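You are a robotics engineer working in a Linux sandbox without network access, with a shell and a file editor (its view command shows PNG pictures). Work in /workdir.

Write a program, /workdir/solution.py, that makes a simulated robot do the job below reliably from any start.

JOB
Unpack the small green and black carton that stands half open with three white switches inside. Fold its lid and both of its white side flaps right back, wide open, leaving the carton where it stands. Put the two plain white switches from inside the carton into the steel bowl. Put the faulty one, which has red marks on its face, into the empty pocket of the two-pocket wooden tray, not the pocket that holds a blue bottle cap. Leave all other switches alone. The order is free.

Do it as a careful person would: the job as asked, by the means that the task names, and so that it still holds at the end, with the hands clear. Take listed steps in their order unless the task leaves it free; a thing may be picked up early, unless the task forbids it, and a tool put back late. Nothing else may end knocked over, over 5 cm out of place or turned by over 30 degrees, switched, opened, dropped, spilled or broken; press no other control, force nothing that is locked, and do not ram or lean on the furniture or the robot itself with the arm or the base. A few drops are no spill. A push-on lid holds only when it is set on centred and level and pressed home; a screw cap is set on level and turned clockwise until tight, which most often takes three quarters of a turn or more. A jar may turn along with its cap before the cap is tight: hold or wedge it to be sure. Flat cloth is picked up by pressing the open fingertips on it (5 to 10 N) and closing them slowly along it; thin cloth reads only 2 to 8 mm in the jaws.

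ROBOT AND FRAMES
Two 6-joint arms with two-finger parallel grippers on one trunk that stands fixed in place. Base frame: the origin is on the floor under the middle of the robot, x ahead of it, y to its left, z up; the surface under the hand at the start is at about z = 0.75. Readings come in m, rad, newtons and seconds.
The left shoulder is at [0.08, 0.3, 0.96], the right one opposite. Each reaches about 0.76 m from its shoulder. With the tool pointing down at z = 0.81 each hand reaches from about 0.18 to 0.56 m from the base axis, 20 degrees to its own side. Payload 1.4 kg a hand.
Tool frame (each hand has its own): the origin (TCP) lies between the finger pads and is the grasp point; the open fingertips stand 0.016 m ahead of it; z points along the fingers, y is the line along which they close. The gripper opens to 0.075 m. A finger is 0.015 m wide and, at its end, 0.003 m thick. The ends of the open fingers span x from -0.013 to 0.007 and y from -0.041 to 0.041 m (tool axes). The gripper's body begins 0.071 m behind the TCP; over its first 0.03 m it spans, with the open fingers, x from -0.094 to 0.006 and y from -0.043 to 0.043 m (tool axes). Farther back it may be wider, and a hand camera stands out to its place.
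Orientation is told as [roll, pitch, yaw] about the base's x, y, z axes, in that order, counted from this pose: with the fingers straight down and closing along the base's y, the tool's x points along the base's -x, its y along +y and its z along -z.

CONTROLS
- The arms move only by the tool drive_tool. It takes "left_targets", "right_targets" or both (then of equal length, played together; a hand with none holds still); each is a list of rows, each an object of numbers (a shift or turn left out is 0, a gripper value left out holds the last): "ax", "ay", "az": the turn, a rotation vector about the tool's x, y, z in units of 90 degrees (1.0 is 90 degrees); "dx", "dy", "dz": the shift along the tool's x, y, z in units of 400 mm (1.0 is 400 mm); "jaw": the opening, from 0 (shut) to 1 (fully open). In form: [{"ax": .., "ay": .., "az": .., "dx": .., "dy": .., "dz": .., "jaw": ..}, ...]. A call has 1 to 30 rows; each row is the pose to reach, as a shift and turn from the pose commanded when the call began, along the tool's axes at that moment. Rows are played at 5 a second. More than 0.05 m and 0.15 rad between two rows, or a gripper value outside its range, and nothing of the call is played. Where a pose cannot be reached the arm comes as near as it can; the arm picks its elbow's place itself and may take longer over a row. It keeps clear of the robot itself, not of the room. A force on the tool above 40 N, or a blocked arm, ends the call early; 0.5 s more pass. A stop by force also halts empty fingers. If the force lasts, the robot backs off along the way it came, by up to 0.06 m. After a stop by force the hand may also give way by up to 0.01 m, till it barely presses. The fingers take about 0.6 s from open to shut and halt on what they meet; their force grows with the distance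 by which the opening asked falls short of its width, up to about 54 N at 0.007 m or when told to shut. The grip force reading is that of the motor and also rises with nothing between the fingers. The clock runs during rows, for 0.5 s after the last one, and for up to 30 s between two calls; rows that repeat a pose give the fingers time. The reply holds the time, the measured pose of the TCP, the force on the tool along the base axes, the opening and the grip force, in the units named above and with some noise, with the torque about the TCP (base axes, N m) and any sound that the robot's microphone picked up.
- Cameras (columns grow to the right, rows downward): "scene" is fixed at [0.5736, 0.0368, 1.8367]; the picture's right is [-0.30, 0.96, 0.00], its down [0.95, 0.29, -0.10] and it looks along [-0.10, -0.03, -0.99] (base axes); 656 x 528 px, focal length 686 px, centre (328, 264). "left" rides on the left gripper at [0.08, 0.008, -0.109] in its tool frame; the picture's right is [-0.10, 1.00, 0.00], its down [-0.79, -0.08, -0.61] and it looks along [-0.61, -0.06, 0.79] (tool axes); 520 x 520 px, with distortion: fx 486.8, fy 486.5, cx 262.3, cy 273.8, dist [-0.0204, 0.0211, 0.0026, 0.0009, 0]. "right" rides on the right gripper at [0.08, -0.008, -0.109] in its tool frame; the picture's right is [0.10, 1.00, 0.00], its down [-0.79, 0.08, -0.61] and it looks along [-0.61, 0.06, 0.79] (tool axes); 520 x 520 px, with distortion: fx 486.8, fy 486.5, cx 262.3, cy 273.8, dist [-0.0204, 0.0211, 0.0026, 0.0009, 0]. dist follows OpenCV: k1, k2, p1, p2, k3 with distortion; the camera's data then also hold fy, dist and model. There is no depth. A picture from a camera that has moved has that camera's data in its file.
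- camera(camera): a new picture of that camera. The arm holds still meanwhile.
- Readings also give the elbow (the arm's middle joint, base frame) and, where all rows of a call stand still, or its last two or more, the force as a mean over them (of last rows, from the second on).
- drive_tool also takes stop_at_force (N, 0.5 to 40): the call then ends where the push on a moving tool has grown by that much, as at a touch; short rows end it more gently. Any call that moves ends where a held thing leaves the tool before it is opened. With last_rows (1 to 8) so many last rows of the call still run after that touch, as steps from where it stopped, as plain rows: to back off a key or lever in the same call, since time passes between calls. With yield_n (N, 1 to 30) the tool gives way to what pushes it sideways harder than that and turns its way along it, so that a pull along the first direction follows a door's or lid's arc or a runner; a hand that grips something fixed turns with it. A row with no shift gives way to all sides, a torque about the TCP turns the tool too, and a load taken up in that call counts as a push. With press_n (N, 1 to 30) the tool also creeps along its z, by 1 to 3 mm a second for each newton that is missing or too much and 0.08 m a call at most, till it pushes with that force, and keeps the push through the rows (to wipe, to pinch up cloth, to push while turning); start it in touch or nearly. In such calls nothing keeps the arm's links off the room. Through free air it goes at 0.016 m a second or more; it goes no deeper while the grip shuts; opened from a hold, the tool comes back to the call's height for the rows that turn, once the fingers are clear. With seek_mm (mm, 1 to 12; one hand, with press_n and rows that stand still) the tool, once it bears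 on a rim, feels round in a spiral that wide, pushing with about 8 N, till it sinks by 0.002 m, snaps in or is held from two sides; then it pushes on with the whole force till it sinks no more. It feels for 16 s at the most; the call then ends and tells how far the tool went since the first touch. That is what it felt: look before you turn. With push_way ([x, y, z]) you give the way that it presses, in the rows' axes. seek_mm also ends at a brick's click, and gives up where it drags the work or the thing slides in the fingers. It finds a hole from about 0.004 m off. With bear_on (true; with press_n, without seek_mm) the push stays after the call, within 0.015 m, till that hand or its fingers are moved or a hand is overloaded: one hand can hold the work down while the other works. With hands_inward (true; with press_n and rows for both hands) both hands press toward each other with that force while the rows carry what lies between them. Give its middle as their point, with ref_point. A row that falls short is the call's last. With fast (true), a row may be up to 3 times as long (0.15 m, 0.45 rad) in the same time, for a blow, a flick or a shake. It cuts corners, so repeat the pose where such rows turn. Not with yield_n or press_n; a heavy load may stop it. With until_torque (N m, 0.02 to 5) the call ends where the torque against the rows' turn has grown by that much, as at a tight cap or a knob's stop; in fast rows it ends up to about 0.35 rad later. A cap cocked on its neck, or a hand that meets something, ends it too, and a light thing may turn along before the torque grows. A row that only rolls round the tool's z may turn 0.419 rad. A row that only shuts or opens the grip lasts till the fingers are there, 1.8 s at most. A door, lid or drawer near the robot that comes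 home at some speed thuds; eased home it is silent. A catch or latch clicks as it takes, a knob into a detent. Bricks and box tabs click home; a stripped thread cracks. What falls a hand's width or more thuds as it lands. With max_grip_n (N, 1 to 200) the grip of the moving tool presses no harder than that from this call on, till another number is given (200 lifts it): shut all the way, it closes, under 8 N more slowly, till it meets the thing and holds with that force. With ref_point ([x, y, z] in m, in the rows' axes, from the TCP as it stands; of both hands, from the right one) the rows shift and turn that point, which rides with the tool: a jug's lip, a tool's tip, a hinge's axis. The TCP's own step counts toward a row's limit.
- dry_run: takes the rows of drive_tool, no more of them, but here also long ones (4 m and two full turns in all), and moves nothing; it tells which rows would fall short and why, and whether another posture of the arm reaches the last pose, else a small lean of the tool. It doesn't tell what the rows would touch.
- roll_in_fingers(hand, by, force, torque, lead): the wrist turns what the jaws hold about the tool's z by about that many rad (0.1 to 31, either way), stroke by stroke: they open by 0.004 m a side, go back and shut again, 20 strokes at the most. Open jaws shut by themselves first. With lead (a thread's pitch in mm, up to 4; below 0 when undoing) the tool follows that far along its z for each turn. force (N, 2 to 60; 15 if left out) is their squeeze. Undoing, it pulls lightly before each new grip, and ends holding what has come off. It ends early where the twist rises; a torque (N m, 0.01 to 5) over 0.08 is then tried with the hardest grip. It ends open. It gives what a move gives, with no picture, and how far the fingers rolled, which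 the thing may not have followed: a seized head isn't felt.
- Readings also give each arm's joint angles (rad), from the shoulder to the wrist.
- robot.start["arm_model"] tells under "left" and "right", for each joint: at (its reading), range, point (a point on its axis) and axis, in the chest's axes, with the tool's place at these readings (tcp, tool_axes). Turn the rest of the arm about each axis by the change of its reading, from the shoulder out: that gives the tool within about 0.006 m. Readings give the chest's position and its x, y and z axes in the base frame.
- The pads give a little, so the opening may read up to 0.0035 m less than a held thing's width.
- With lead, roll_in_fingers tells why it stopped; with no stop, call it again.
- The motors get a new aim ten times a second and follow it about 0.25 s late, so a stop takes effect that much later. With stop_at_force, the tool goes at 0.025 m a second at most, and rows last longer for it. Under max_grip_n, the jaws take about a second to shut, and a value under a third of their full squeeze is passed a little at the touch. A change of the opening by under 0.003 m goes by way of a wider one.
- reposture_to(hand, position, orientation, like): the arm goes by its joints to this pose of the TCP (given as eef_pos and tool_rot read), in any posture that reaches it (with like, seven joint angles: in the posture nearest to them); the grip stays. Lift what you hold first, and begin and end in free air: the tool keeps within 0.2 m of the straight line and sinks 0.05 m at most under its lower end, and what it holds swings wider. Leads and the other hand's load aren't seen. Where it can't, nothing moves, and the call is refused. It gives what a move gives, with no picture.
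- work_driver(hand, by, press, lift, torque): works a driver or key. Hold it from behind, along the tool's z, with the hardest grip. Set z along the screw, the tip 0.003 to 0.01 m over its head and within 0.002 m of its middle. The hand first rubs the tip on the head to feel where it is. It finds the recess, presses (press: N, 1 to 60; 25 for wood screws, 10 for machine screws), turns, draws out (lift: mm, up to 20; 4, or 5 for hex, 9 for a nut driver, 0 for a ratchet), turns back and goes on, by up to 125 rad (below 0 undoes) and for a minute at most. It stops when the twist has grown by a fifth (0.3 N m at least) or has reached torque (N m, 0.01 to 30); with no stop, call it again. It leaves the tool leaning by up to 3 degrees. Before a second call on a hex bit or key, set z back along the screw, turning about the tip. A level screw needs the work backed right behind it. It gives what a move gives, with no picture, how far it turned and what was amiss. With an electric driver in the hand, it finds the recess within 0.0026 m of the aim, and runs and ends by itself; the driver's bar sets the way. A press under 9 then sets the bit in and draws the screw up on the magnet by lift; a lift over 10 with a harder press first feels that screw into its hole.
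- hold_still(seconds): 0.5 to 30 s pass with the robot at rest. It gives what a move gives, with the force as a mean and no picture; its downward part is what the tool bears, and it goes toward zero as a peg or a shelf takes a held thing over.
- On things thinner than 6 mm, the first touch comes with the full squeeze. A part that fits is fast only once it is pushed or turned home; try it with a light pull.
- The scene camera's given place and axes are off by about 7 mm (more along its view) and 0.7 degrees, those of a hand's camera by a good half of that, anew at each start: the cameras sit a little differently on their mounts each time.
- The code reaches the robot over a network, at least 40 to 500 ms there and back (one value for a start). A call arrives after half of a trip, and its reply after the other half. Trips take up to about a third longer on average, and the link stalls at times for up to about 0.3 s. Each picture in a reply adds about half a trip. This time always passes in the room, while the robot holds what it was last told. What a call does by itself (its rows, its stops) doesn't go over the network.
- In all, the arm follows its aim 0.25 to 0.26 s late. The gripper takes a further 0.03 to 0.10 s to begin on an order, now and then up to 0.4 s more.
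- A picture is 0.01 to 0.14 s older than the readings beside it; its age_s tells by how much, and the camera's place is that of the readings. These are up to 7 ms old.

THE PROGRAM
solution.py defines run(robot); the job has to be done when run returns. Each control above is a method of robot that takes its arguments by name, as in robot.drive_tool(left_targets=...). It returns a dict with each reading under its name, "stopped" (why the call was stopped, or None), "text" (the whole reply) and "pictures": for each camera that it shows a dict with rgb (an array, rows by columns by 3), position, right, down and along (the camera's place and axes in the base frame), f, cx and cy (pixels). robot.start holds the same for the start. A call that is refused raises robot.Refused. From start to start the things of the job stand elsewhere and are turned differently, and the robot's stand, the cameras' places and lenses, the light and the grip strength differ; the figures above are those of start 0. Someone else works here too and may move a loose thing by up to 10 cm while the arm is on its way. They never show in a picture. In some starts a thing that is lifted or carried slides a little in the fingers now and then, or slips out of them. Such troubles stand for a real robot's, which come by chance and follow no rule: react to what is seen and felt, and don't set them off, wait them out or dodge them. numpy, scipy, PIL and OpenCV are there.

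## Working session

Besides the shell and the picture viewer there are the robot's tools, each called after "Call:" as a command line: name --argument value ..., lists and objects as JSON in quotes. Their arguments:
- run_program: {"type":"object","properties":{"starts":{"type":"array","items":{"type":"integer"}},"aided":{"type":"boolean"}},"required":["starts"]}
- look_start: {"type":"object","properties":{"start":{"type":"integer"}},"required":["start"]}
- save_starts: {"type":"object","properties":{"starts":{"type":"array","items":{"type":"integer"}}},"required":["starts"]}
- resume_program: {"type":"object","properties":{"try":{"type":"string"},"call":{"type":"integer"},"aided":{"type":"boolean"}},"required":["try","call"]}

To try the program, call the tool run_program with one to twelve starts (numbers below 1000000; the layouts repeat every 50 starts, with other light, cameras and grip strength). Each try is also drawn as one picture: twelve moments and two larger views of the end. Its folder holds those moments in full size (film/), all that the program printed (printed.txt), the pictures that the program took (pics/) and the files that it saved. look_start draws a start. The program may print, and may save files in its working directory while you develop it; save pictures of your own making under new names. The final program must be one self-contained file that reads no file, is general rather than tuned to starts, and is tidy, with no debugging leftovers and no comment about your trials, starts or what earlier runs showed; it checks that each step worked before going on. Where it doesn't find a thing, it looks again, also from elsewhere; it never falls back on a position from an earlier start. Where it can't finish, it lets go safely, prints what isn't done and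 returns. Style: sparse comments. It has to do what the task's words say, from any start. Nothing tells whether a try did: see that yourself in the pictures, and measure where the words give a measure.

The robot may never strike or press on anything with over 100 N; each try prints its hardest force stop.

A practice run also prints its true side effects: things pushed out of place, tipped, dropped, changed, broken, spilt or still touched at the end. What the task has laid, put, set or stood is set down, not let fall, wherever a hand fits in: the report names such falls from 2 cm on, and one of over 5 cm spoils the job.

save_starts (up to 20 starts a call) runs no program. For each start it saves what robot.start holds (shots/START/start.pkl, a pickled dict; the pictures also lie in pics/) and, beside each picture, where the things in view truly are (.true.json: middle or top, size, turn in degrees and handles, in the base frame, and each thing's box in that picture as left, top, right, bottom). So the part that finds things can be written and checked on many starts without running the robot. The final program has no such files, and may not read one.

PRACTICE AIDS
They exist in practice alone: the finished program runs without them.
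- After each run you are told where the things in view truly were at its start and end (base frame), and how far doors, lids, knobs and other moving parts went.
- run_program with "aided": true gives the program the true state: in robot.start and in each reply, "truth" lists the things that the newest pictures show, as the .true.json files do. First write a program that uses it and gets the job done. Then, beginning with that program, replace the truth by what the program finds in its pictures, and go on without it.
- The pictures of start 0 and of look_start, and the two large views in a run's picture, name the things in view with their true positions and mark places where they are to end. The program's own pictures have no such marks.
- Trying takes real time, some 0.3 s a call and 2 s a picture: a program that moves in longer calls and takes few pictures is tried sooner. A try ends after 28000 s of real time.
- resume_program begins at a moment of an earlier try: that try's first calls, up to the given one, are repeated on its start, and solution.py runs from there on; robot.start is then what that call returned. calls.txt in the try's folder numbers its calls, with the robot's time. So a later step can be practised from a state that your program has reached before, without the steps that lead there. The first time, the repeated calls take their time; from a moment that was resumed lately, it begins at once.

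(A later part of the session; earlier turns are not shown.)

```bash
cd /workdir && cat src/e_plan.py
```

```text
# ---------------------------------------------------------------- planning

FAR = 0.03
TIP = np.array([0.001, 0.0, 0.016])
CAMERA = np.array([0.08, 0.0, -0.109])
GRASP_OPENING = 0.0085
RELEASE_OPENING = 0.004
HEIGHTS = np.linspace(0, 0.08, 17)


class Room:
    """Obstacles: flat plates with half their thickness, round things by their profile, and the ground's height."""

    def __init__(self, plates, rounds=(), ground=lambda P: TABLE):
        self.plates, self.rounds, self.ground = list(plates), list(rounds), ground
        planes = []
        for q, half in self.plates:
            n = np.cross(q[2] - q[0], q[3] - q[1])
            normals = np.r_[np.cross(np.roll(q, -1, 0) - q, n), [n]]
            normals /= np.linalg.norm(normals, axis=1)[:, None]
            planes.append(np.c_[normals, (normals * q[[0, 1, 2, 3, 0]]).sum(1)])
        self.planes = np.float32(planes)
        self.corners = np.reshape([P for q, _ in self.plates for P in q if P[2] > TABLE + 0.012], (-1, 3))

    def distance(self, P, reach):
        out = np.full(len(P), reach, np.float32)
        x, y, z = np.float32(P.T).copy()

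        def near(lo, hi):
            lo, hi = np.float32(lo - reach), np.float32(hi + reach)
            return np.flatnonzero((z < hi[2]) & (x > lo[0]) & (x < hi[0]) & (y > lo[1]) & (y < hi[1]))

        for (q, half), planes in zip(self.plates, self.planes):
            k = near(q.min(0) - half, q.max(0) + half)
            d = planes[:, :3] @ [x[k], y[k], z[k]] - planes[:, 3:]
            beside, off = d[:4].max(0), np.abs(d[4]) - half
            gap = np.hypot(np.maximum(beside, 0), np.maximum(off, 0)) + np.minimum(np.maximum(beside, off), 0)
            out[k] = np.minimum(out[k], gap)
        for s, profile in self.rounds:
            wide, top = np.max(profile, axis=0)
            k = near(np.r_[s[:2] - wide, 0], np.r_[s[:2] + wide, TABLE + top])
            r, h = np.hypot(x[k] - np.float32(s[0]), y[k] - np.float32(s[1])), z[k] - TABLE
            for (r0, h0), (r1, h1) in zip(profile, profile[1:]):
                t = np.clip(((r - r0) * (r1 - r0) + (h - h0) * (h1 - h0)) / ((r1 - r0) ** 2 + (h1 - h0) ** 2), 0, 1)
                out[k] = np.minimum(out[k], np.hypot(r - r0 - t * (r1 - r0), h - h0 - t * (h1 - h0)))
        return out

    def clearance(self, p, R, balls):
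        """Bare points, such as the fingertips, may come close to the ground."""
        P = p[..., None, :] + balls[:, :3] @ np.swapaxes(R, -1, -2)
        gap = self.distance(P.reshape(-1, 3), FAR + balls[:, 3].max()).reshape(P.shape[:-1])
        if balls[:, 3].any():
            gap = np.minimum(gap, P[..., 2] - self.ground(P))
        return np.minimum((gap - balls[:, 3]).min(-1), FAR)

    def hand_clearance(self, p, R, width):
        poking = finger_distance((self.corners - p[..., None, :]) @ R, width).min(-1, initial=FAR)
        return np.minimum.reduce([poking, self.clearance(p, R, finger_balls(width)), self.clearance(p, R, body_balls(width))])


def switch_plates(s):
    p, R = switch_frame(s)
    return [(p + rect(x, y, (low + high) / 2) @ R.T, (high - low) / 2) for x, y, low, high in (PLATE, BODY, ROCKER)]


def strain(arm, q):
    """A nearly stretched arm is imprecise, and the joints have their limits."""
    return (np.maximum(rad(34) - q[..., 2], 0) / rad(5)) ** 2 + (np.maximum(0.12 - arm.room(q), 0) / 0.01) ** 2


def crowding(gaps, wanted):
    return ((np.maximum(wanted - gaps, 0) / 0.0017) ** 2 + np.maximum(0.002 - gaps, 0) / 0.0002).sum(0)


def heading_to(arm, P):
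    return np.arctan2(P[1] - arm.chain.base[1], P[0] - arm.chain.base[0])


def easy_tilt(arm, P):
    """The least tilt at which the arm reaches the place with ease."""
    tilts = rad(np.arange(0, 90, 2))
    q = arm.angles(np.array([P[0], P[1], TABLE + 0.02]), facing(heading_to(arm, P), tilts))
    return tilts[np.argmin(strain(arm, q) + tilts * 20)]


class Plan:
    """The best way within the bounds, found by evolution, or the best one near an earlier plan.

    ways(*x) gives the angles and the cost of candidates, gaps(angles, *x) their clearances, which takes longer.
    """

    def __init__(self, arm, bounds, ways, gaps, wanted, least, earlier=None):
        rng, (low, high) = np.random.default_rng(0), np.transpose(bounds)
        X = earlier.x[None] if earlier else rng.uniform(low, high, (12000, len(low)))
        best = []
        for spread in (0.02, 0.01, 0.005, 0) if earlier else (0.12, 0.08, 0.05, 0.03, 0.02, 0.01, 0):
            q, cost = ways(*X.T)
            order = np.argsort(cost)[:1800]
            for k in np.split(order, range(150, len(order), 150)):
                if len(best) == 15 and cost[k[0]] > best[-1][0]:
                    break
                gap = np.atleast_2d(gaps(q[k], *X[k].T))
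                best = sorted([*best, *zip(cost[k] + crowding(gap, wanted), gap.min(0), X[k], q[k])], key=lambda b: b[0])[:15]
            X = np.array([b[2] for b in best])[rng.integers(len(best), size=450)]
            X = np.clip(X + rng.normal(size=X.shape) * spread * (high - low), low, high)
        self.arm, (self.cost, self.gap, self.x, self.q) = arm, best[0]
        self.safe = self.gap > least and arm.room(self.q).min() > 0.06


def plan_view(arm, room, hold, P, distance, lowest):
    """A pose from which the hand camera looks down steeply at P, past the fingers and what they hold."""
    def ways(heading, tilt, off, far):
        R = facing(heading_to(arm, P) + heading, tilt)
        p = P - turned(R, CAMERA + (distance * far)[:, None] * np.c_[-np.sin(off), 0 * off, np.cos(off)])
        q = arm.angles(p, R)
        cost = ((tilt + off - rad(34)) / rad(7)) ** 2 + ((heading + heading_to(arm, P) / 2) / rad(12)) ** 2
        cost += ((off - rad(20 if hold else 26)) / rad(4)) ** 2 + ((far - 1) / 0.2) ** 2
        return q, cost + strain(arm, q) + (np.maximum(lowest - p[:, 2], 0) / 0.003) ** 2

    bounds = [rad([-30, 30]), rad([8, 60]), rad([18, 35]), (1, 1.4)]
    return Plan(arm, bounds, ways, lambda q, *x: room.hand_clearance(*arm.pose(q), JAW), FAR, 0.015)


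def upright(y):
    x = np.cross(y, UP) / np.linalg.norm(y[:2])
    return np.c_[x, y, np.cross(x, y)]


def plan_grasp(arm, room, s, axis, ideal_tilt, earlier=None):
    """The fingers close on the switch's ends (axis 0) or sides (axis 1), so never on its rocker."""
    centre, lying = switch_frame(s)
    axes = upright(lying[:, axis])
    width = min(2 * (PLATE[axis] + GRASP_OPENING), JAW)
    plate = (rect(*PLATE[:2], 0.007) @ lying.T @ axes)[:, 0]

    def ways(tilt, lean, twist, along, flip):
        R = axes @ about(2, np.pi * np.round(flip) + twist) @ about(0, lean) @ facing(0.0, tilt)
        depth = -0.003 + np.abs(np.sin(lean)) * width / 2 + 0.006 * np.sin(tilt)
        q = arm.angles(centre + np.c_[plate.mean() + along, 0 * along, depth] @ axes.T - R @ TIP, R)
        middle = along * (1 - 2 * np.round(flip)) - 0.008 * np.tan(tilt)
        cost = (lean / rad(5)) ** 2 + (twist / rad(5)) ** 2 + (middle / 0.007) ** 2 + ((tilt - ideal_tilt) / rad(8)) ** 2
        return q, cost + strain(arm, q) + 6 * (axis == 0)

    def gaps(q, tilt, lean, twist, *rest):
        gap = room.hand_clearance(*arm.pose(arm.raised(q[:, None], HEIGHTS[::4])), width).min(1)
        return gap, GRASP_OPENING - 0.012 * np.abs(np.sin(twist))

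    reach = 0.3 * np.ptp(plate) + 0.001
    plan = Plan(arm, [rad([0, 66]), rad([-15, 15]), rad([-14, 14]), (-reach, reach), (0, 1)], ways, gaps, 0.008, 0.001, earlier)
    plan.axis, plan.width, plan.way = axis, width, arm.raised(plan.q, HEIGHTS)
    return plan


class Hold:
    """A gripped switch: p and R place it in the tool's frame, rest is how it lay in the axes R."""

    def __init__(self, s, axis, p, R, width, faulty):
        centre, lying = switch_frame(s)
        axes = upright(lying[:, axis] * np.sign(lying[:, axis] @ R[:, 1]))
        up = axes[:, 2] @ R * [1, 0, 1]
        up /= np.linalg.norm(up)
        self.p, self.R = R.T @ (centre - p) * [1, 0, 1], np.c_[np.cross([0, 1, 0], up), [0, 1, 0], up]
        self.rest, self.width, self.faulty = axes.T @ lying, width, faulty
        self.points = switch_points() @ self.rest.T
        self.balls = np.c_[self.points @ self.R.T + self.p, np.zeros(len(self.points))]

    def fits(self, width):
        return width > 0.6 * self.width


def plan_place(arm, room, hold, middle, reach, ground, apart=0.0, earlier=None):
    """Sets the held switch down on the ground within reach of middle; with apart, so that a second one fits beside it."""
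    rest = ground(middle) - hold.points[:, 2].min()
    plates, rounds = Room(room.plates), Room([], room.rounds)

    def lies(yaw, along, aside, pitch, bank, lift):
        lying = about(2, heading_to(arm, middle) + yaw) @ about(1, pitch) @ about(0, bank)
        offset = turned(about(2, heading_to(arm, middle) + yaw), np.c_[along, aside, 0 * along]) + np.r_[middle[:2], 0]
        P = offset[:, None] + hold.points @ np.swapaxes(lying, 1, 2)
        return offset + np.outer((ground(P) - P[..., 2]).max(1) + lift, UP), lying

    def ways(yaw, along, aside, pitch, bank, lift, slant):
        centre, lying = lies(yaw, along, aside, pitch, bank, lift)
        R = lying @ hold.R.T
        q = arm.angles(centre - R @ hold.p, R)
        fall = centre[:, 2] - rest
        cost = (fall / 0.007) ** 2 + (np.maximum(fall - 0.014, 0) / 0.003) ** 2 + (pitch / rad(12)) ** 2 + (bank / rad(14)) ** 2
        cost += (along / reach) ** 2 + ((np.abs(aside) - apart) / (0.002 if apart else reach)) ** 2 + slant ** 2
        return q, cost + strain(arm, q) + (yaw / rad(60)) ** 2

    def gaps(q, *x):
        p, R = arm.pose(arm.raised(q[:, None], HEIGHTS, x[6][:, None, None]))
        gap = [room.hand_clearance(p[:, ::2], R[:, ::2], hold.width + 2 * RELEASE_OPENING),
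               plates.clearance(p, R, hold.balls) + 0.001,
               rounds.clearance(p, R, hold.balls) + np.maximum(0.008 - 0.3 * HEIGHTS, 0)]
        if apart:
            p, R = p[:, ::4] - 2 * x[2][:, None, None] * R[:, :1, :, 1] * [1, 1, 0], R[:, ::4]
            twin = np.minimum(plates.hand_clearance(p, R, hold.width), plates.clearance(p, R, hold.balls))
            gap.append(np.maximum(twin, 0.1 * twin) + 0.003)
        return [g.min(1) for g in gap]

    bounds = [rad([-80, 80]), (-reach, reach), (-reach, reach), rad([-40, 25]), rad([-50, 50]), (0, 0.032), (0, 1.2)]
    plan = Plan(arm, bounds, ways, gaps, 0.008, 0.0, earlier)
    (centre,), _ = lies(*plan.x[:6, None])
    plan.fall, plan.way = centre[2] - rest, arm.raised(plan.q, HEIGHTS, plan.x[6])
    yaw, pitch, bank = Rotation.from_matrix(about(2, heading_to(arm, middle) + plan.x[0]) @ hold.rest).as_euler("ZYX")
    plan.lie = np.array([*centre[:2], yaw, rest, pitch, bank])
    return plan


def plan_push(arm, room, carton, leaf, beyond, earlier=None):
    """Shut fingers enter beside the leaf and carry it round its hinge; room holds all but the leaf."""
    angles = np.r_[carton[leaf], np.linspace(carton[leaf], LEAF_OPEN[leaf], 9)]
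    inward = np.r_[0.035, np.full(7, 0.001), 0.001 - beyond / 2, 0.001 - beyond]
    way = world(carton, leaf_point(leaf, angles, 0, 0)) - world(carton, leaf_point(leaf, angles, 0, 0, 1.0))
    corners = grid([-0.006, 0.006], [-0.003, 0.003], [0])
    leaves = [Room((world(carton, f), 0.001) for f in leaf_faces(leaf, a)) for a in angles]
    shank = np.array([b for b in finger_balls(0) if b[2] < -0.015])

    def ways(heading, tilt, roll, along, r):
        R = facing(heading_to(arm, carton) + heading, tilt, roll)[:, None]
        P = world(carton, leaf_point(leaf, angles, r[:, None], along[:, None], inward))
        ahead = (turned(np.swapaxes(R, -1, -2), way) @ corners).max(-1)
        q = arm.angles(P - ahead[..., None] * way - R @ TIP, R)
        cost = (roll / rad(60)) ** 2 + (heading / rad(30)) ** 2 + ((r - 0.07) / 0.015) ** 2 + ((along - 0.01) / 0.04) ** 2
        return q, cost + strain(arm, q).max(1)

    def gaps(q, *x):
        p, R = arm.pose(np.concatenate([arm.raised(q[:, :1], [0.03, 0.06]), q[:, ::3]], 1))
        gap = leaves[0].hand_clearance(p[:, :3], R[:, :3], 0).min(1)
        for i in (1, 2, 3):
            gap = np.minimum(gap, leaves[3 * i].clearance(p[:, i + 2], R[:, i + 2], body_balls(0)) + 0.005)
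        return room.hand_clearance(p, R, 0).min(1) - 0.004, np.minimum(gap, leaves[-1].clearance(p[:, -1], R[:, -1], shank))

    reach = [(-0.06, 0.06), (0.045, 0.07)] if leaf == LID else [(-0.01, 0.03), (0.045, 0.05)]
    return Plan(arm, [rad([-45, 45]), rad([15, 70]), rad([-90, 90]), *reach], ways, gaps, 0.012, 0.0, earlier)
```

```bash
cd /workdir && cat src/f_job.py
```

```text
# ---------------------------------------------------------------- the job

DRIFT = np.r_[rad([0.1, 0.15, 0.15, 0.2, 0.2, 0.25]), 0.0007, 0.0007, 0.0005, 0.0001, 0.0001, 0.0001]
PLAY = {"carton": [0.0015, 0.0015, 0.012, 0.07, 0.07, 0.07], "tray": [0.002, 0.002, 0.015], "bowl": [0.002, 0.002, 0]}
RED = 0.07


def best_of(plans, what):
    plans = [plan for plan in plans if plan.safe]
    if not plans:
        raise Retry(f"no safe way to {what}")
    return min(plans, key=lambda plan: plan.cost)


class Job:
    def __init__(self, robot):
        self.robot, self.rng = robot, np.random.default_rng(0)
        self.left, self.right = self.arms = Arm(robot, "left"), Arm(robot, "right")
        self.things, self.scores, self.cups = {}, {}, []
        self.ground = lambda P: TABLE
        self.loose, self.relayed, self.in_bowl, self.in_tray = [], [], [], []
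        self.opened, self.aligned = set(), set()
        self.holds, self.exits = {}, {}

    # ------------------------------------------------------------ moving

    def room(self, without=None):
        plates = [plate for s in self.loose + self.in_bowl if s is not without for plate in switch_plates(s)]
        if "carton" in self.things:
            s = self.things["carton"]
            leaves = [f for leaf in LEAF_NAME if leaf is not without for f in leaf_faces(leaf, s[leaf])]
            plates += [(world(s, f), 0.001) for f in walls(0.0615, 0.099, 0.064) + leaves]
        if "tray" in self.things:
            plates += [(world(self.things["tray"], f), 0.004) for f in tray_walls(0.003)]
        rounds = [(cup.x, CUP_WALL) for cup in self.cups] + [(s, BOWL_WALL) for name, s in self.things.items() if name == "bowl"]
        return Room(plates, rounds, self.ground)

    def travel(self, arm, q):
        """Goes to q over the lowest level at which the way is clear."""
        room, hold = self.room(), self.holds.get(arm)
        ends = np.array([arm.goal, q])
        heights = arm.pose(ends)[0][:, 2]
        for level in np.arange(heights.min(), 1.1, 0.015):
            vias = [*arm.raised(ends, np.maximum(level - heights, 0)), q]
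            p, R = arm.pose(arm.between([arm.goal, *vias], 0.012))
            gap = np.minimum(room.hand_clearance(p, R, arm.width), p[:, 2] - TABLE - 0.05)
            if hold:
                gap = np.minimum(gap, room.clearance(p, R, hold.balls))
            if gap.min() > min(0.018, gap[0], gap[-1]) - 0.002:
                break
        arm.follow(vias, 0.022 if hold else 0.035)

    def park(self, arm, aside=0.0):
        q = arm.chain.angles(np.array([0.27 - aside, arm.side * (0.4 + aside), 1.0]), facing(arm.side * (0.35 + 4 * aside), 0.26))
        if np.abs(arm.goal - q).max() > 0.01:
            self.travel(arm, q)

    # ------------------------------------------------------------ looking

    def scene_view(self):
        view = View(self.robot.camera(camera="scene")["pictures"]["scene"])
        cube = grid([-1, 1], [-1, 1], [-1, 1]).T
        for arm in self.arms:
            p, R = arm.pose()
            joints = arm.chain.joints(arm.q + arm.error[:6]) + arm.error[6:9]
            for a, b in zip(joints, joints[1:]):
                view.mask(np.r_[a + 0.03 * cube, b + 0.03 * cube], 6)
            balls = body_balls(arm.width)
            view.mask(p + np.r_[finger_balls(arm.width), balls[balls[:, 0] < 0]][:, :3] @ R.T, 12)
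            view.mask(p + balls[balls[:, 0] >= 0, :3] @ R.T, 12)
        return view

    def tool_view(self, arm, pic=None):
        """A picture of the hand camera, with the camera's pose in the tool's frame."""
        view = View(pic or self.robot.camera(camera=arm.name)["pictures"][arm.name])
        p, R = arm.reading
        view.pose = R.T @ (view.pose[0] - p), R.T @ view.pose[1]
        return view

    def find_mount(self, arm):
        """The outline of the fingers tells how the camera sits on the hand."""
        def fitted(view):
            model = finger_model(arm.width)
            shift = Marks(view, model).best_shift(view, 30, 3)[1]
            x = -view.pose[1] @ np.r_[shift / view.pixels_per_metre(np.zeros(3)), 0]
            return Fit(view, lambda x: (model, (view.pose[0] + x, view.pose[1])), x, [0.004] * 3, [12, 10, 8, 6, 4, 3, 3],
                       prior=np.zeros(3), spacing=4)

        fits = [fitted(self.tool_view(arm, self.robot.start["pictures"][arm.name]))]
        arm.follow([arm.raised(arm.goal, 0.1)])
        if fits[0].score < 0.75:
            arm.follow([arm.angles(np.array([0.4, arm.side * 0.4, 1.08]), facing(arm.side * 0.26, 1.2))])
            fits.append(fitted(self.tool_view(arm)))
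        best = max(fits, key=lambda fit: fit.score)
        if best.score > 0.5:
            arm.error[9:] = best.x

    def hand_view(self, arm):
        view = self.tool_view(arm)
        view.mount = view.pose
        view.pose = view.mount[0] + arm.error[9:], view.mount[1]
        fingers = finger_balls(arm.width)[:, :3]
        for part in (fingers[fingers[:, 1] >= 0], fingers[fingers[:, 1] <= 0], grid([-0.094, 0.008], [-0.07, 0.07], [-0.06, -0.075]).T):
            view.mask(part, 10)
        if arm in self.holds:
            view.mask(self.holds[arm].balls[:, :3], 25)
        view.pose = arm.camera(view.mount, arm.error)
        return view

    def align(self, arm, view, name, anew=False):
        """Fits the arm's errors and a thing's place together to a picture of the hand camera."""
        error, doubt = arm.error.copy(), arm.doubt + np.diag(DRIFT ** 2)
        if anew:
            error[:9], doubt = 0, np.diag(ERROR_SIGMA ** 2)
        root, s, sigma = np.linalg.cholesky(doubt), self.things[name], np.array(PLAY[name])
        n, cover = 12 + len(s), self.cover(name)

        def build(z):
            return MODEL[name](s + sigma * z[12:]), arm.camera(view.mount, error + root @ z[:12])

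        def centre(z):
            return view.project(world(s + sigma * z[12:], 0.05 * UP), arm.camera(view.mount, error + root @ z[:12]))

        def shifted(z, reach):
            merit, duv = Marks(view, *build(z), spacing=10, margin=30, cover=cover).best_shift(view, reach, 3)
            J = np.array([centre(z + 0.01 * d) - centre(z) for d in np.eye(n)]).T * 100
            return merit, z + np.linalg.pinv(J) @ duv

        if not anew and len(Marks(view, *build(np.zeros(n)), cover=cover).uv) < 35:
            return
        seeds = np.r_[np.zeros((1, n)), self.rng.normal(size=(40 if anew else 6, n))]
        rough = sorted((shifted(z, 120 if anew else 30) for z in seeds), key=lambda r: -r[0])[:3 if anew else 2]
        loose = np.r_[np.ones(12), sigma > 0]
        fit = max((Fit(view, build, shifted(z, 15)[1], loose, [12, 9, 6, 4, 3, 2.5], np.zeros(n), cover=cover)
                   for _, z in rough), key=lambda f: f.score)
        self.note("align", arm, view, name, fit, s + sigma * fit.x[12:])
        if fit.score < 0.55 or fit.marks.hit.sum() < 20 or np.linalg.norm(fit.x) > 7:
            self.aligned.discard(arm)
            raise Retry(f"the {arm.name} hand doesn't see the {name} where it was")
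        posterior = np.linalg.inv(fit.information + np.eye(len(fit.information)))[:12, :12]
        arm.error, arm.doubt = error + root @ fit.x[:12], root @ posterior @ root.T
        self.shift(name, s + sigma * fit.x[12:])
        view.pose = arm.camera(view.mount, arm.error)
        self.aligned.add(arm)

    def shift(self, name, s):
        """Gives a thing its new place; the switches that were seen with it follow."""
        old = self.things.get(name, s)
        for switch in {"carton": self.loose, "bowl": self.in_bowl, "tray": self.in_tray}[name]:
            switch[:3] = *world(s, local(old, frame(switch)[0]))[:2], switch[2] + s[2] - old[2]
        self.things[name] = s

    def note(self, *what):
        pass

    def look_at(self, arm, name, P, distance):
        """Brings the hand camera over P, and makes sure of the arm's errors by the thing named."""
        if arm not in self.aligned and (name != "carton" or distance < 0.3):
            self.look_at(arm, "carton", world(self.things["carton"], 0.06 * UP), 0.3)
        lowest = TABLE + (0.12 if arm in self.aligned else 0.24)
        self.travel(arm, best_of([plan_view(arm, self.room(), self.holds.get(arm), P, distance, lowest)], "take a look").q)
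        view = self.hand_view(arm)
        self.align(arm, view, name, arm not in self.aligned)
        return view

    def track(self, view, name):
        """Whether the thing is seen, at its last place or another."""
        fits = []
        if name in self.things:
            fits = search(view, MODEL[name], [self.things[name]], 0.008, SIGMA[name], cover=self.cover(name))
        if not fits or fits[0].score < 0.75 * self.scores[name]:
            fits = sorted(fits + FINDER[name](view, self.things)[:1], key=lambda fit: -fit.score)
        self.note("track", view, name, fits)
        if not fits or fits[0].score < (0.3 if name == "carton" else 0.42) or fits[0].marks.share < 0.25:
            return False
        self.shift(name, fits[0].x)
        self.scores[name] = fits[0].score
        return True

    def survey(self):
        missing = list(MODEL)
        for aside in (0.0, 0.08):
            for arm in self.arms:
                self.park(arm, aside)
            view = self.scene_view()
            missing = [name for name in missing if not self.track(view, name)]
            if not missing:
                break
        if missing:
            raise Retry("can't see the " + " or the ".join(missing))
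        self.cups = distinct(find_cups(view, self.things["bowl"]) + self.cups, 0.04)
        self.note("cups", [np.r_[c.x[:2], c.score] for c in self.cups])
        self.ground = find_ground(view, self.things)
        return view

    def cover(self, but=None):
        return [f for name, s in self.things.items() if name != but for f in MODEL[name](s)[1]]

    def find_switches(self, view):
        c = self.things["carton"]
        seeds = [(*world(c, (x, y, 0))[:2], c[2] + a, TABLE + 0.0105, 0, 0) for x in (-0.025, 0, 0.025)
                 for y in np.linspace(-0.075, 0.075, 7) for a in rad(np.arange(0, 180, 15))]
        seeds += [(*s[:2], s[2] + a, *s[3:]) for s in self.relayed for a in rad(np.arange(0, 180, 15))]
        fits = distinct(search(view, switch_model, seeds, 0.014, SIGMA["switch"], keep=16, cover=self.cover(), blur=1), 0.022)
        self.note("switches", view, fits)
        return [fit.x for fit in fits if fit.score > 0.45 and fit.marks.share > 0.4]

    # ------------------------------------------------------------ the carton

    def check_leaves(self, arm):
        """Measures the lid and the flap on this arm's side."""
        view = self.look_at(arm, "carton", world(self.things["carton"], (0.03, arm.side * 0.04, 0.06)), 0.3)
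        leaves = (LID, LEFT_FLAP if arm is self.left else RIGHT_FLAP)
        for leaf in leaves:
            self.things["carton"][leaf] = scan_leaf(view, self.things["carton"], leaf)
        self.align(arm, view, "carton")
        self.opened -= set(leaves)
        self.opened |= {leaf for leaf in leaves if self.things["carton"][leaf] > LEAF_OPEN[leaf] - rad(4)}

    def open_leaf(self, leaf):
        def plan(arms, beyond, earlier=None):
            plans = [plan_push(arm, self.room(without=leaf), self.things["carton"], leaf, beyond, earlier) for arm in arms]
            return best_of(plans, "open the " + LEAF_NAME[leaf])

        arm = plan({LEFT_FLAP: [self.left], RIGHT_FLAP: [self.right], LID: self.arms}[leaf], 0).arm
        self.check_leaves(arm)
        for beyond in (0.002, 0.004, 0.006):
            if leaf in self.opened:
                return
            push = plan([arm], beyond)
            arm.opening = 0.0
            self.travel(arm, arm.raised(push.q[0], 0.06))
            self.align(arm, self.hand_view(arm), "carton")
            q = plan([arm], beyond, push).q
            arm.follow([*arm.raised(q[0], [0.06, 0.03]), *q], 0.012)
            arm.settle()
            self.note("pushed", arm, leaf)
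            self.things["carton"][leaf] = LEAF_OPEN[leaf]
            arm.follow([arm.raised(arm.goal, 0.04)], 0.02)
            arm.opening = JAW
            self.check_leaves(arm)

    # ------------------------------------------------------------ the switches

    def descend(self, arm, plan, look):
        """Goes down a plan's way in two stages; before each, look checks a new picture and refines the plan."""
        self.travel(arm, plan.way[-1])
        for stage in ([12, 8], [4, 0]):
            plan = look(self.hand_view(arm), plan)
            self.exits[arm] = plan.way
            arm.follow(plan.way[stage], 0.011)
        return plan

    def leave(self, arm):
        """Goes back up the way by which the hand came."""
        way = self.exits.pop(arm)
        here = np.argmin(np.linalg.norm(arm.pose(way)[0] - arm.pose()[0], axis=1))
        arm.follow(way[here:][::-2][::-1], 0.012)

    def grasps(self, arm, s, tilt):
        level = np.abs(switch_frame(s)[1][2, :2]) < 0.6
        return [plan_grasp(arm, self.room(without=s), s, axis, tilt) for axis in np.flatnonzero(level)]

    def pick(self, arm, s, faulty, tilt):
        def look(view, plan):
            self.align(arm, view, "carton")
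            fit = search(view, switch_model, [s], 0.004, SIGMA["switch"], cover=self.cover())[0]
            self.note("close", view, fit, s, 0)
            if len(Marks(view, switch_model(s), cover=self.cover()).uv) > 25 and fit.score < 0.3:
                raise Retry("the switch has moved")
            return best_of([plan_grasp(arm, self.room(without=s), s, plan.axis, tilt, plan)], "grasp the switch")

        view = self.look_at(arm, "carton", switch_frame(s)[0], 0.24)
        seeds = [s + (0, 0, a, 0, 0, 0) for a in rad([-10, 0, 10])]
        fit = search(view, switch_model, seeds, 0.012, SIGMA["switch"], cover=self.cover())[0]
        self.note("close", view, fit, s, redness(view, fit.x, self.cover()))
        if fit.score < 0.4:
            raise Retry("the switch isn't where it was")
        s[:] = fit.x
        grasp = best_of(self.grasps(arm, s, tilt), "grasp the switch")
        arm.opening = grasp.width
        grasp = self.descend(arm, grasp, look)
        arm.settle()
        self.note("at switch", arm, grasp)
        if arm.miss()[2] < -0.007:
            raise Retry("something is under the fingers")
        arm.jaws(0.0)
        if not 2 * BODY[grasp.axis] - 0.005 < arm.width < 2 * PLATE[grasp.axis] + 0.004:
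            arm.jaws(grasp.width)
            raise Retry("the fingers missed the switch")
        self.holds[arm] = Hold(s, grasp.axis, *arm.pose(), arm.width, faulty)
        self.loose = [other for other in self.loose if other is not s]
        self.relayed = [other for other in self.relayed if np.linalg.norm(other[:2] - s[:2]) > 0.03]
        self.leave(arm)

    def middle_of(self, target):
        if target == "table":
            return world(self.things["carton"], (-0.115, 0.05, 0))
        return world(self.things[target], (POCKET * (target == "tray"), 0, 0))

    def plan_for(self, arm, target, earlier=None):
        middle = self.middle_of(target)

        def ground(P):
            if target == "bowl":
                return TABLE + np.interp(np.linalg.norm((P - middle)[..., :2], axis=-1), *np.transpose(BOWL_WALL), right=0.1)
            return np.full(P.shape[:-1], TABLE + 0.005 * (target == "tray"))

        apart = 0.019 if target == "bowl" and not self.in_bowl else 0.0
        plan = plan_place(arm, self.room(), self.holds[arm], middle, 0.028 if target == "bowl" else 0.01, ground, apart, earlier)
        return best_of([plan], "put the switch down at the " + target)

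    def check_hold(self, arm):
        if not self.holds[arm].fits(arm.width):
            raise Retry("the switch has left the fingers")

    def put(self, arm, target):
        def look(view, plan):
            self.check_hold(arm)
            self.align(arm, view, name)
            return self.plan_for(arm, target, plan)

        name, hold = "carton" if target == "table" else target, self.holds[arm]
        self.check_hold(arm)
        if target != "table":
            self.look_at(arm, name, self.middle_of(target) + 0.04 * UP, 0.26)
        place = self.descend(arm, self.plan_for(arm, target), look)
        self.check_hold(arm)
        self.align(arm, self.hand_view(arm), name)
        self.note("at place", arm, place)
        short = -arm.miss()[2]
        if short > 0.006:
            if place.fall + short > 0.02 + 0.005 * self.troubles:
                raise Retry(f"something is in the way at the {target}")
            arm.follow([place.way[min(round(short / HEIGHTS[1]), 8)]], 0.01)
        arm.jaws(hold.width + 2 * RELEASE_OPENING)
        del self.holds[arm]
        {"bowl": self.in_bowl, "tray": self.in_tray, "table": self.relayed}[target].append(place.lie)
        self.leave(arm)
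        arm.opening = JAW

    def next_switch(self, view):
        wanted = 3 - len(self.in_bowl) - len(self.in_tray)
        self.loose = self.find_switches(view)[:wanted]
        if not self.loose:
            raise Retry("can't see a switch")
        if not self.in_tray:
            red = [redness(view, s, self.cover()) for s in self.loose]
            self.note("red", red)
            s = self.loose[np.argmax(red)]
            self.pick(self.right, s, True, rad(27))
            return self.put(self.right, "tray")
        tilt = np.clip(easy_tilt(self.left, self.things["bowl"]), rad(27), rad(48))
        plans = [(plan, s) for s in self.loose for plan in self.grasps(self.left, s, tilt)]
        plan, s = min(plans, key=lambda pair: pair[0].cost)
        if plan.cost < 15 and plan.gap > 0.004:
            self.pick(self.left, s, False, tilt)
            return self.put(self.left, "bowl")
        self.pick(self.right, s, False, rad(35))
        self.put(self.right, "table")

    def recover(self):
        for arm in self.arms:
            if arm in self.holds and not self.holds[arm].fits(arm.width):
                del self.holds[arm]
            if arm in self.exits:
                self.leave(arm)

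    def step(self):
        view = self.survey()
        for arm, hold in list(self.holds.items()):
            return self.put(arm, "tray" if hold.faulty else "bowl" if arm is self.left else "table")
        for leaf in (LEFT_FLAP, RIGHT_FLAP, LID):
            if leaf not in self.opened:
                return self.open_leaf(leaf)
        if len(self.in_bowl) + len(self.in_tray) < 3:
            return self.next_switch(view)
        return True

    def run(self):
        for arm in self.arms:
            self.find_mount(arm)
        self.troubles = 0
        while self.troubles < 4:
            try:
                if self.step():
                    return print("Done.")
            except Retry as trouble:
                print("Looking again:", trouble)
                self.troubles += 1
                self.recover()


def run(robot):
    Job(robot).run()
```

```bash
cd /workdir; ls dev; cat dev/build.sh dev/final.sh dev/tail.py dev/tail_drop.py
```

```text
__pycache__
build.sh
bundle.py
collect.py
dbg.py
ed.py
events.py
final.sh
kin.py
lib.py
mont.py
replay.py
slides.py
src_v1
src_v2
strays.py
summ.py
t1.py
t10.py
t11.py
t2.py
t3.py
t4.py
t5.py
t6.py
t7.py
t7b.py
t8.py
t9.py
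tail.py
tail_collect.py
tail_drop.py
tail_fric.py
vis.py
viz.py
#!/bin/bash
# build.sh [tail]: concatenates src parts (+ optional dev tail) into solution.py
cd /workdir
cat src/[a-z]_*.py $1 > solution.py
python3 -m py_compile solution.py && wc -l solution.py
#!/bin/bash
# final.sh: builds the clean solution.py (development hooks stripped)
cd /workdir
cat src/[a-z]_*.py | python3 -c "
import sys,re
s=sys.stdin.read()
s=re.sub(r'    def note\(self, \*what\):\n        pass\n\n','',s)
s=''.join(l for l in s.splitlines(True) if not re.match(r'\s*(self\.note\(|plan\.info =)',l))
open('solution.py','w').write(s.rstrip()+'\n')"
python3 -m py_compile solution.py && wc -l solution.py && ! grep -nE "note|\.info\b" solution.py


# ======== development hooks
import sys, pickle, time, traceback
sys.path.insert(0, '/workdir/dev')
import dbg
_run = run
class Spy:
    def __init__(s, r): s.r = r; s.start = r.start; s.log = [('start', {}, r.start)]; s.truth = r.start.get('truth'); s.Refused = r.Refused; s.t = 0; s.last = r.start
    def __getattr__(s, n):
        def f(**k):
            r = getattr(s.r, n)(**k); s.log.append((n, k, r))
            if r.get('truth'): s.truth = r['truth']
            if n != 'camera': s.last = r
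            return r
        return f
def run(robot):
    spy = Spy(robot); t0 = time.process_time(); out = open('notes.txt', 'w'); dbg.install(globals(), spy, out)
    try: _run(spy)
    finally:
        pickle.dump(spy.log, open('log.pkl', 'wb')); print('cpu', round(time.process_time() - t0))
exec(open('/workdir/dev/tail.py').read())
import random
class Dropper(Spy):
    """Opens the jaws for a moment somewhere along a carry."""
    def __init__(s, r): super().__init__(r); s.rng = random.Random(int(abs(r.start['left_eef_pos'][0]*1e4+r.start['right_eef_pos'][1]*1e7))); s.job = None; s.left = DROPS; s.wait = None
    def drive_tool(s, **k):
        key = list(k)[0]; rows = k[key]; arm = getattr(s.job, key.split('_')[0])
        if arm in s.job.holds and arm.width > .01 and s.left:
            if s.wait is None: s.wait = s.rng.randint(4, 38)
            if s.wait < len(rows):
                i = s.wait; w = min((arm.width + .016) / .075, 1)
                rows = rows[:i] + [dict(r, jaw=w) for r in (rows[i:] + rows[-1:] * 3)[:3]] + rows[i + 3:]
                k[key] = rows[:29] if len(rows) > 30 else rows; s.left -= 1; s.wait = None; print('drop hook')
                r = Spy.__getattr__(s, 'drive_tool')(**k)
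                if rows[-1]['jaw'] or len(rows) - i < 7: r = Spy.__getattr__(s, 'drive_tool')(**{key: [dict(jaw=0.0)] * 3})
                return r
            s.wait -= len(rows)
        return Spy.__getattr__(s, 'drive_tool')(**k)
def run(robot):
    spy = Dropper(robot); t0 = time.process_time(); out = open('notes.txt', 'w'); dbg.install(globals(), spy, out)
    try: spy.job = JobClass(spy); spy.job.run()
    finally: pickle.dump(spy.log, open('log.pkl', 'wb')); print('cpu', round(time.process_time() - t0))
DROPS = 3; JobClass = Job
```

```bash
cd /workdir && cat dev/replay.py dev/events.py dev/strays.py dev/t11.py dev/t6.py dev/ed.py; ls runs; ls runs/017 runs/016 | head -40
```

```text
"""Replays a logged run through the current source (same calls assumed) or just iterates its pictures."""
import sys,glob,pickle,time; sys.path.insert(0,'/workdir/dev')
from dbg import *
SRC=''.join(open(f).read() for f in sorted(glob.glob('/workdir/src/[a-z]_*.py')))
def pics(run):
    log=pickle.load(open(f'/workdir/runs/{run}/log.pkl','rb')); last=log[0][2]; truth={}
    for i,(n,k,r) in enumerate(log):
        if n!='camera': last=r
        if r.get('truth'): truth=dict(truth,**things(r['truth']))
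        for cam,p in (r.get('pictures') or {}).items(): yield i,cam,p,last,dict(truth),log[0][2]
class Tape:
    class Refused(Exception): pass
    def __init__(s,run): s.log=pickle.load(open(f'/workdir/runs/{run}/log.pkl','rb')); s.i=0; s.start=s.log[0][2]; s.truth=things(s.start.get('truth') or [])
    def __getattr__(s,n):
        def f(**k):
            s.i+=1
            if s.i>=len(s.log) or s.log[s.i][0]!=n: raise StopIteration(f'{s.i} {n}')
            r=s.log[s.i][2]
            if r.get('truth'): s.truth=dict(s.truth,**things(r['truth']))
            if r.get('pictures'): s.pic=list(r['pictures'].values())[0]
            return r
        return f
import sys; sys.path.insert(0,'dev')
from replay import *
for run in sys.argv[1:]:
    run=run.replace('runs/',''); log=pickle.load(open(f'runs/{run}/log.pkl','rb')); prev={}; last=log[0][2]
    for i,(n,k,r) in enumerate(log):
        if n!='camera': last=r
        if r.get('sound') or 'thud' in r.get('text',''): print(run,i,'SOUND',r.get('sound'),r['text'][-150:])
        if not r.get('truth'): continue
        cur={}
        for t in r['truth']:
            if t['name'] in('steel bowl','plastic cup','divided wooden tray','piano switch','red-crossed returned switch','small pale green carton'): cur.setdefault(t['name'],[]).append(t)
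        for name,ts in cur.items():
            for t in ts:
                c=np.array(t['centre']); old=prev.get(name,[])
                d=min([np.linalg.norm(c-o) for o in old] or [0])
                held=min(np.linalg.norm(c-last[a+'_eef_pos']) if last[a+'_grip_width']<.036 else 9 for a in('left','right'))<.04
                if d>.003 and not held: print(run,i,name[:5],t['centre'],t.get('yaw'),t.get('tilt'),f'd {d*1e3:.0f}')
            prev[name]=[np.array(t['centre']) for t in ts]+(prev.get(name,[]) if name=='piano switch' else [])
import sys; sys.path.insert(0,'dev')
from replay import *
def samples(runs):
    for run in runs:
        log=pickle.load(open(f'runs/{run}/log.pkl','rb'))
        lines=[l for l in open(f'runs/{run}/notes.txt') if '>>> lies' in l]
        for l in lines:
            i0=int(l[1:].split()[0]); lies=eval(l.split('lies')[1].split(')]')[0]+')]') if ')]' in l else []
            if not lies: continue
            out=[]
            for i in range(i0-1,len(log)):
                n,k,r=log[i]
                if n=='camera':
                    if k['camera']=='scene' and i>i0: break
                    out.append((i,k['camera'],r['pictures'][k['camera']]))
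            yield run,lies[0],out
if __name__=='__main__':
    exec(SRC); ims=[]
    for rn,lie,out in samples(sorted(r[5:] for r in glob.glob('runs/017_*'))):
        if not(lie[2] or lie[0][2]!=.76): continue
        print(rn,lie,[(i,c) for i,c,p in out])
        for i,c,p in (out+out[-1:]*2)[:3]:
            v=View(p); u=v.project(np.array(lie[0])); h=45 if c=='scene' else 130
            x,y=np.clip(u,0,520).astype(int); ims.append(cv2.resize(np.pad(v.rgb,((h,h),(h,h),(0,0)))[y:y+2*h,x:x+2*h],(300,300),interpolation=cv2.INTER_CUBIC))
    sheet(ims,6,'/tmp/v.png')
import sys; sys.path.insert(0,'dev')
from strays import *
exec(SRC); ims=[]
for rn,lie,out in samples(sorted(r[5:] for r in glob.glob('runs/017_*'))):
    if not(lie[2] or lie[0][2]!=.76): continue
    S=[(i,p,T) for i,cam,p,last,T,st in pics(rn) if cam=='scene' and i<=out[0][0]]
    a,b=View(S[-2][1]),View(S[-1][1]); d=b.tone-a.tone; d-=np.median(d); d=cv2.GaussianBlur(np.abs(d),(0,0),2)
    print(rn,lie,np.percentile(d,[50,90,99]).round(3))
    ims.append(np.repeat(np.clip(d*1200,0,255).astype('u1')[...,None],3,2))
    for i,c,p in out:
        v=View(p); r=[]
        for bank,dz,n in ((0,.0085,12),(np.pi,.0115,12),(rad(80),.012,24)):
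            z=lie[0][2]-(.012 if lie[2]>45 else .0085)+dz
            f=search(v,switch_model,[(*lie[0][:2],k*rad(15),z,0,bank) for k in range(n)],.03,[.01,.01,.2,0,0,0] if c=='scene' else [.01,.01,.2,.005,.1,.1],blur=1 if c=='scene' else 2)[0]
            r.append((round(float(f.score),2),((f.x[[0,1,3]]-lie[0])*1e3).round().astype(int).tolist(),np.degrees(f.x[[2,4,5]]).round().astype(int).tolist()))
        print('  ',c,r)
sheet([cv2.resize(i,None,fx=.8,fy=.8) for i in ims],3,'/tmp/v.png')
import sys,time,glob; sys.path.insert(0,'dev')
from dbg import *
for f in sorted(glob.glob('src/[a-e]_*.py')): exec(open(f).read())
class Rb: pass
def mkroom(T,sw=(),without=None):
    c=T['carton']
    pl=[(world(c,f),.001) for f in walls(.0615,.099,.064)+[f for l in LEAF_NAME if l!=without for f in leaf_faces(l,c[l])]]
    pl+=[(world(T['tray'],f),.004) for f in walls(.09,.047,.051)]+[(world(T['tray'],walls(0,.047,.044)[0]),.004)]
    gr=lambda P:TABLE+.022*((abs(P[...,0]-c[0]+.06)<.1)&(abs(P[...,1]-c[1]-.46)<.125))
    return Room(pl+[p for s in sw for p in switch_plates(s)],[(T['bowl'],BOWL_WALL),(T['cup'],CUP_WALL)],gr)
def desc(p):
    q=p.q if p.q.ndim==1 else p.q[-1]; R=p.arm.pose(q)[1]
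    return f"{'' if p.safe else '!'}{p.arm.name[0]} c{p.cost:.0f} g{p.gap*1e3:.1f} t{np.degrees(np.arccos(-R[2,2])):.0f} e{np.degrees(q[2]):.0f}"+(f" ypb{np.degrees(p.x[[0,3,4]]).round().astype(int).tolist()} {(p.x[1:3]*1e3).round().astype(int).tolist()} s{p.x[6]:.1f} f{p.fall*1e3:.0f}" if hasattr(p,'fall') else '')
if __name__=='__main__':
  mode=sys.argv[1]
  for s in map(int,sys.argv[2:]):
    d,T=shot(s); rb=Rb(); rb.start=d; L,Rr=Arm(rb,'left'),Arm(rb,'right'); c=T['carton']; t0=time.time()
    T.setdefault('cup',np.r_[c[:2]+[-.12,.23],0]); T.setdefault('tray',np.r_[c[:2]+[-.04,-.26],0]); T['tray'][2]=0
    o=[f'{s} {c[:2].round(2)} b{(T["bowl"]-c[:3])[:2].round(2)}']
    for leaf,arms in ((LEFT_FLAP,[L]),(RIGHT_FLAP,[Rr]),(LID,[L,Rr])):
        if 'p' in mode: o+=[desc(plan_push(a,mkroom(T,without=leaf),c,leaf,.002)) for a in arms]
        c[leaf]=LEAF_OPEN[leaf]
    sw=[np.array([c[0],c[1]+y,0,.7605,0,0]) for y in (.05,0,-.05)]
    if 'g' in mode:
        o+=[desc(plan_grasp(a,mkroom(T,[sw[j] for j in k]),sw[i],1,rad(30))) for a,i,k in ((Rr,1,(0,2)),(L,0,(2,)),(L,2,()),(Rr,2,()))]
    if 't' in mode:
        g=plan_grasp(Rr,mkroom(T,sw[::2]),sw[1],1,rad(25)); h=Hold(sw[1],1,*Rr.pose(g.q),.0257,True); P=world(T['tray'],[POCKET,0,0])
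        o+=[desc(g),desc(plan_place(Rr,mkroom(T),h,P,.01,lambda P:0*P[...,0]+.755))]
    if 'b' in mode:
        B=world(T['bowl'],[0,0,0]); tl=np.clip(easy_tilt(L,B),rad(25),rad(48)); 
        gr=lambda P:TABLE+np.interp(np.linalg.norm(P[...,:2]-B[:2],axis=-1),*np.array(BOWL_WALL).T,right=.1)
        done=[]
        for w,rest in ((sw[0],sw[2:]),(sw[2],[])):
            g=plan_grasp(L,mkroom(T,rest),w,1,tl)
            if g.gap<.004 or g.cost>15: w=np.array([c[0]-.113,c[1]+.05,0,.7585,0,0]); g=plan_grasp(L,mkroom(T),w,1,tl); o+=['relay']
            h=Hold(w,1,*L.pose(g.q),.0257,False)
            p=plan_place(L,mkroom(T,done),h,B,.028,gr,0 if done else .019); o+=[desc(p)]; done.append(p.lie)
    print(*o,f'{time.time()-t0:.0f}s',sep=' | ',flush=True)
def sub(f,a,b,n=1):
    f='/workdir/src/'+f; s=open(f).read(); assert s.count(a)>=1,(f,a); open(f,'w').write(s.replace(a,b) if n==0 else s.replace(a,b,n))
def between(f,a,b,new):
    f='/workdir/src/'+f; s=open(f).read(); i=s.index(a); j=s.index(b,i+1) if b else len(s); open(f,'w').write(s[:i]+new+s[j:])
005_start0
006_start0
007_start0
008_start1
008_start21
008_start3
008_start8
009_start0
009_start1
010_start1
011_start1
012_start0
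013_start1
013_start21
013_start23
013_start3
013_start39
013_start8
014_start50
014_start57
015_start106
015_start108
015_start121
015_start123
015_start139
015_start57
016_start108
016_start202
016_start204
016_start205
016_start207
016_start209
016_start210
016_start211
016_start212
016_start213
017_start214
017_start215
017_start216
017_start217ls: cannot access 'runs/017': No such file or directory
ls: cannot access 'runs/016': No such file or directory
```

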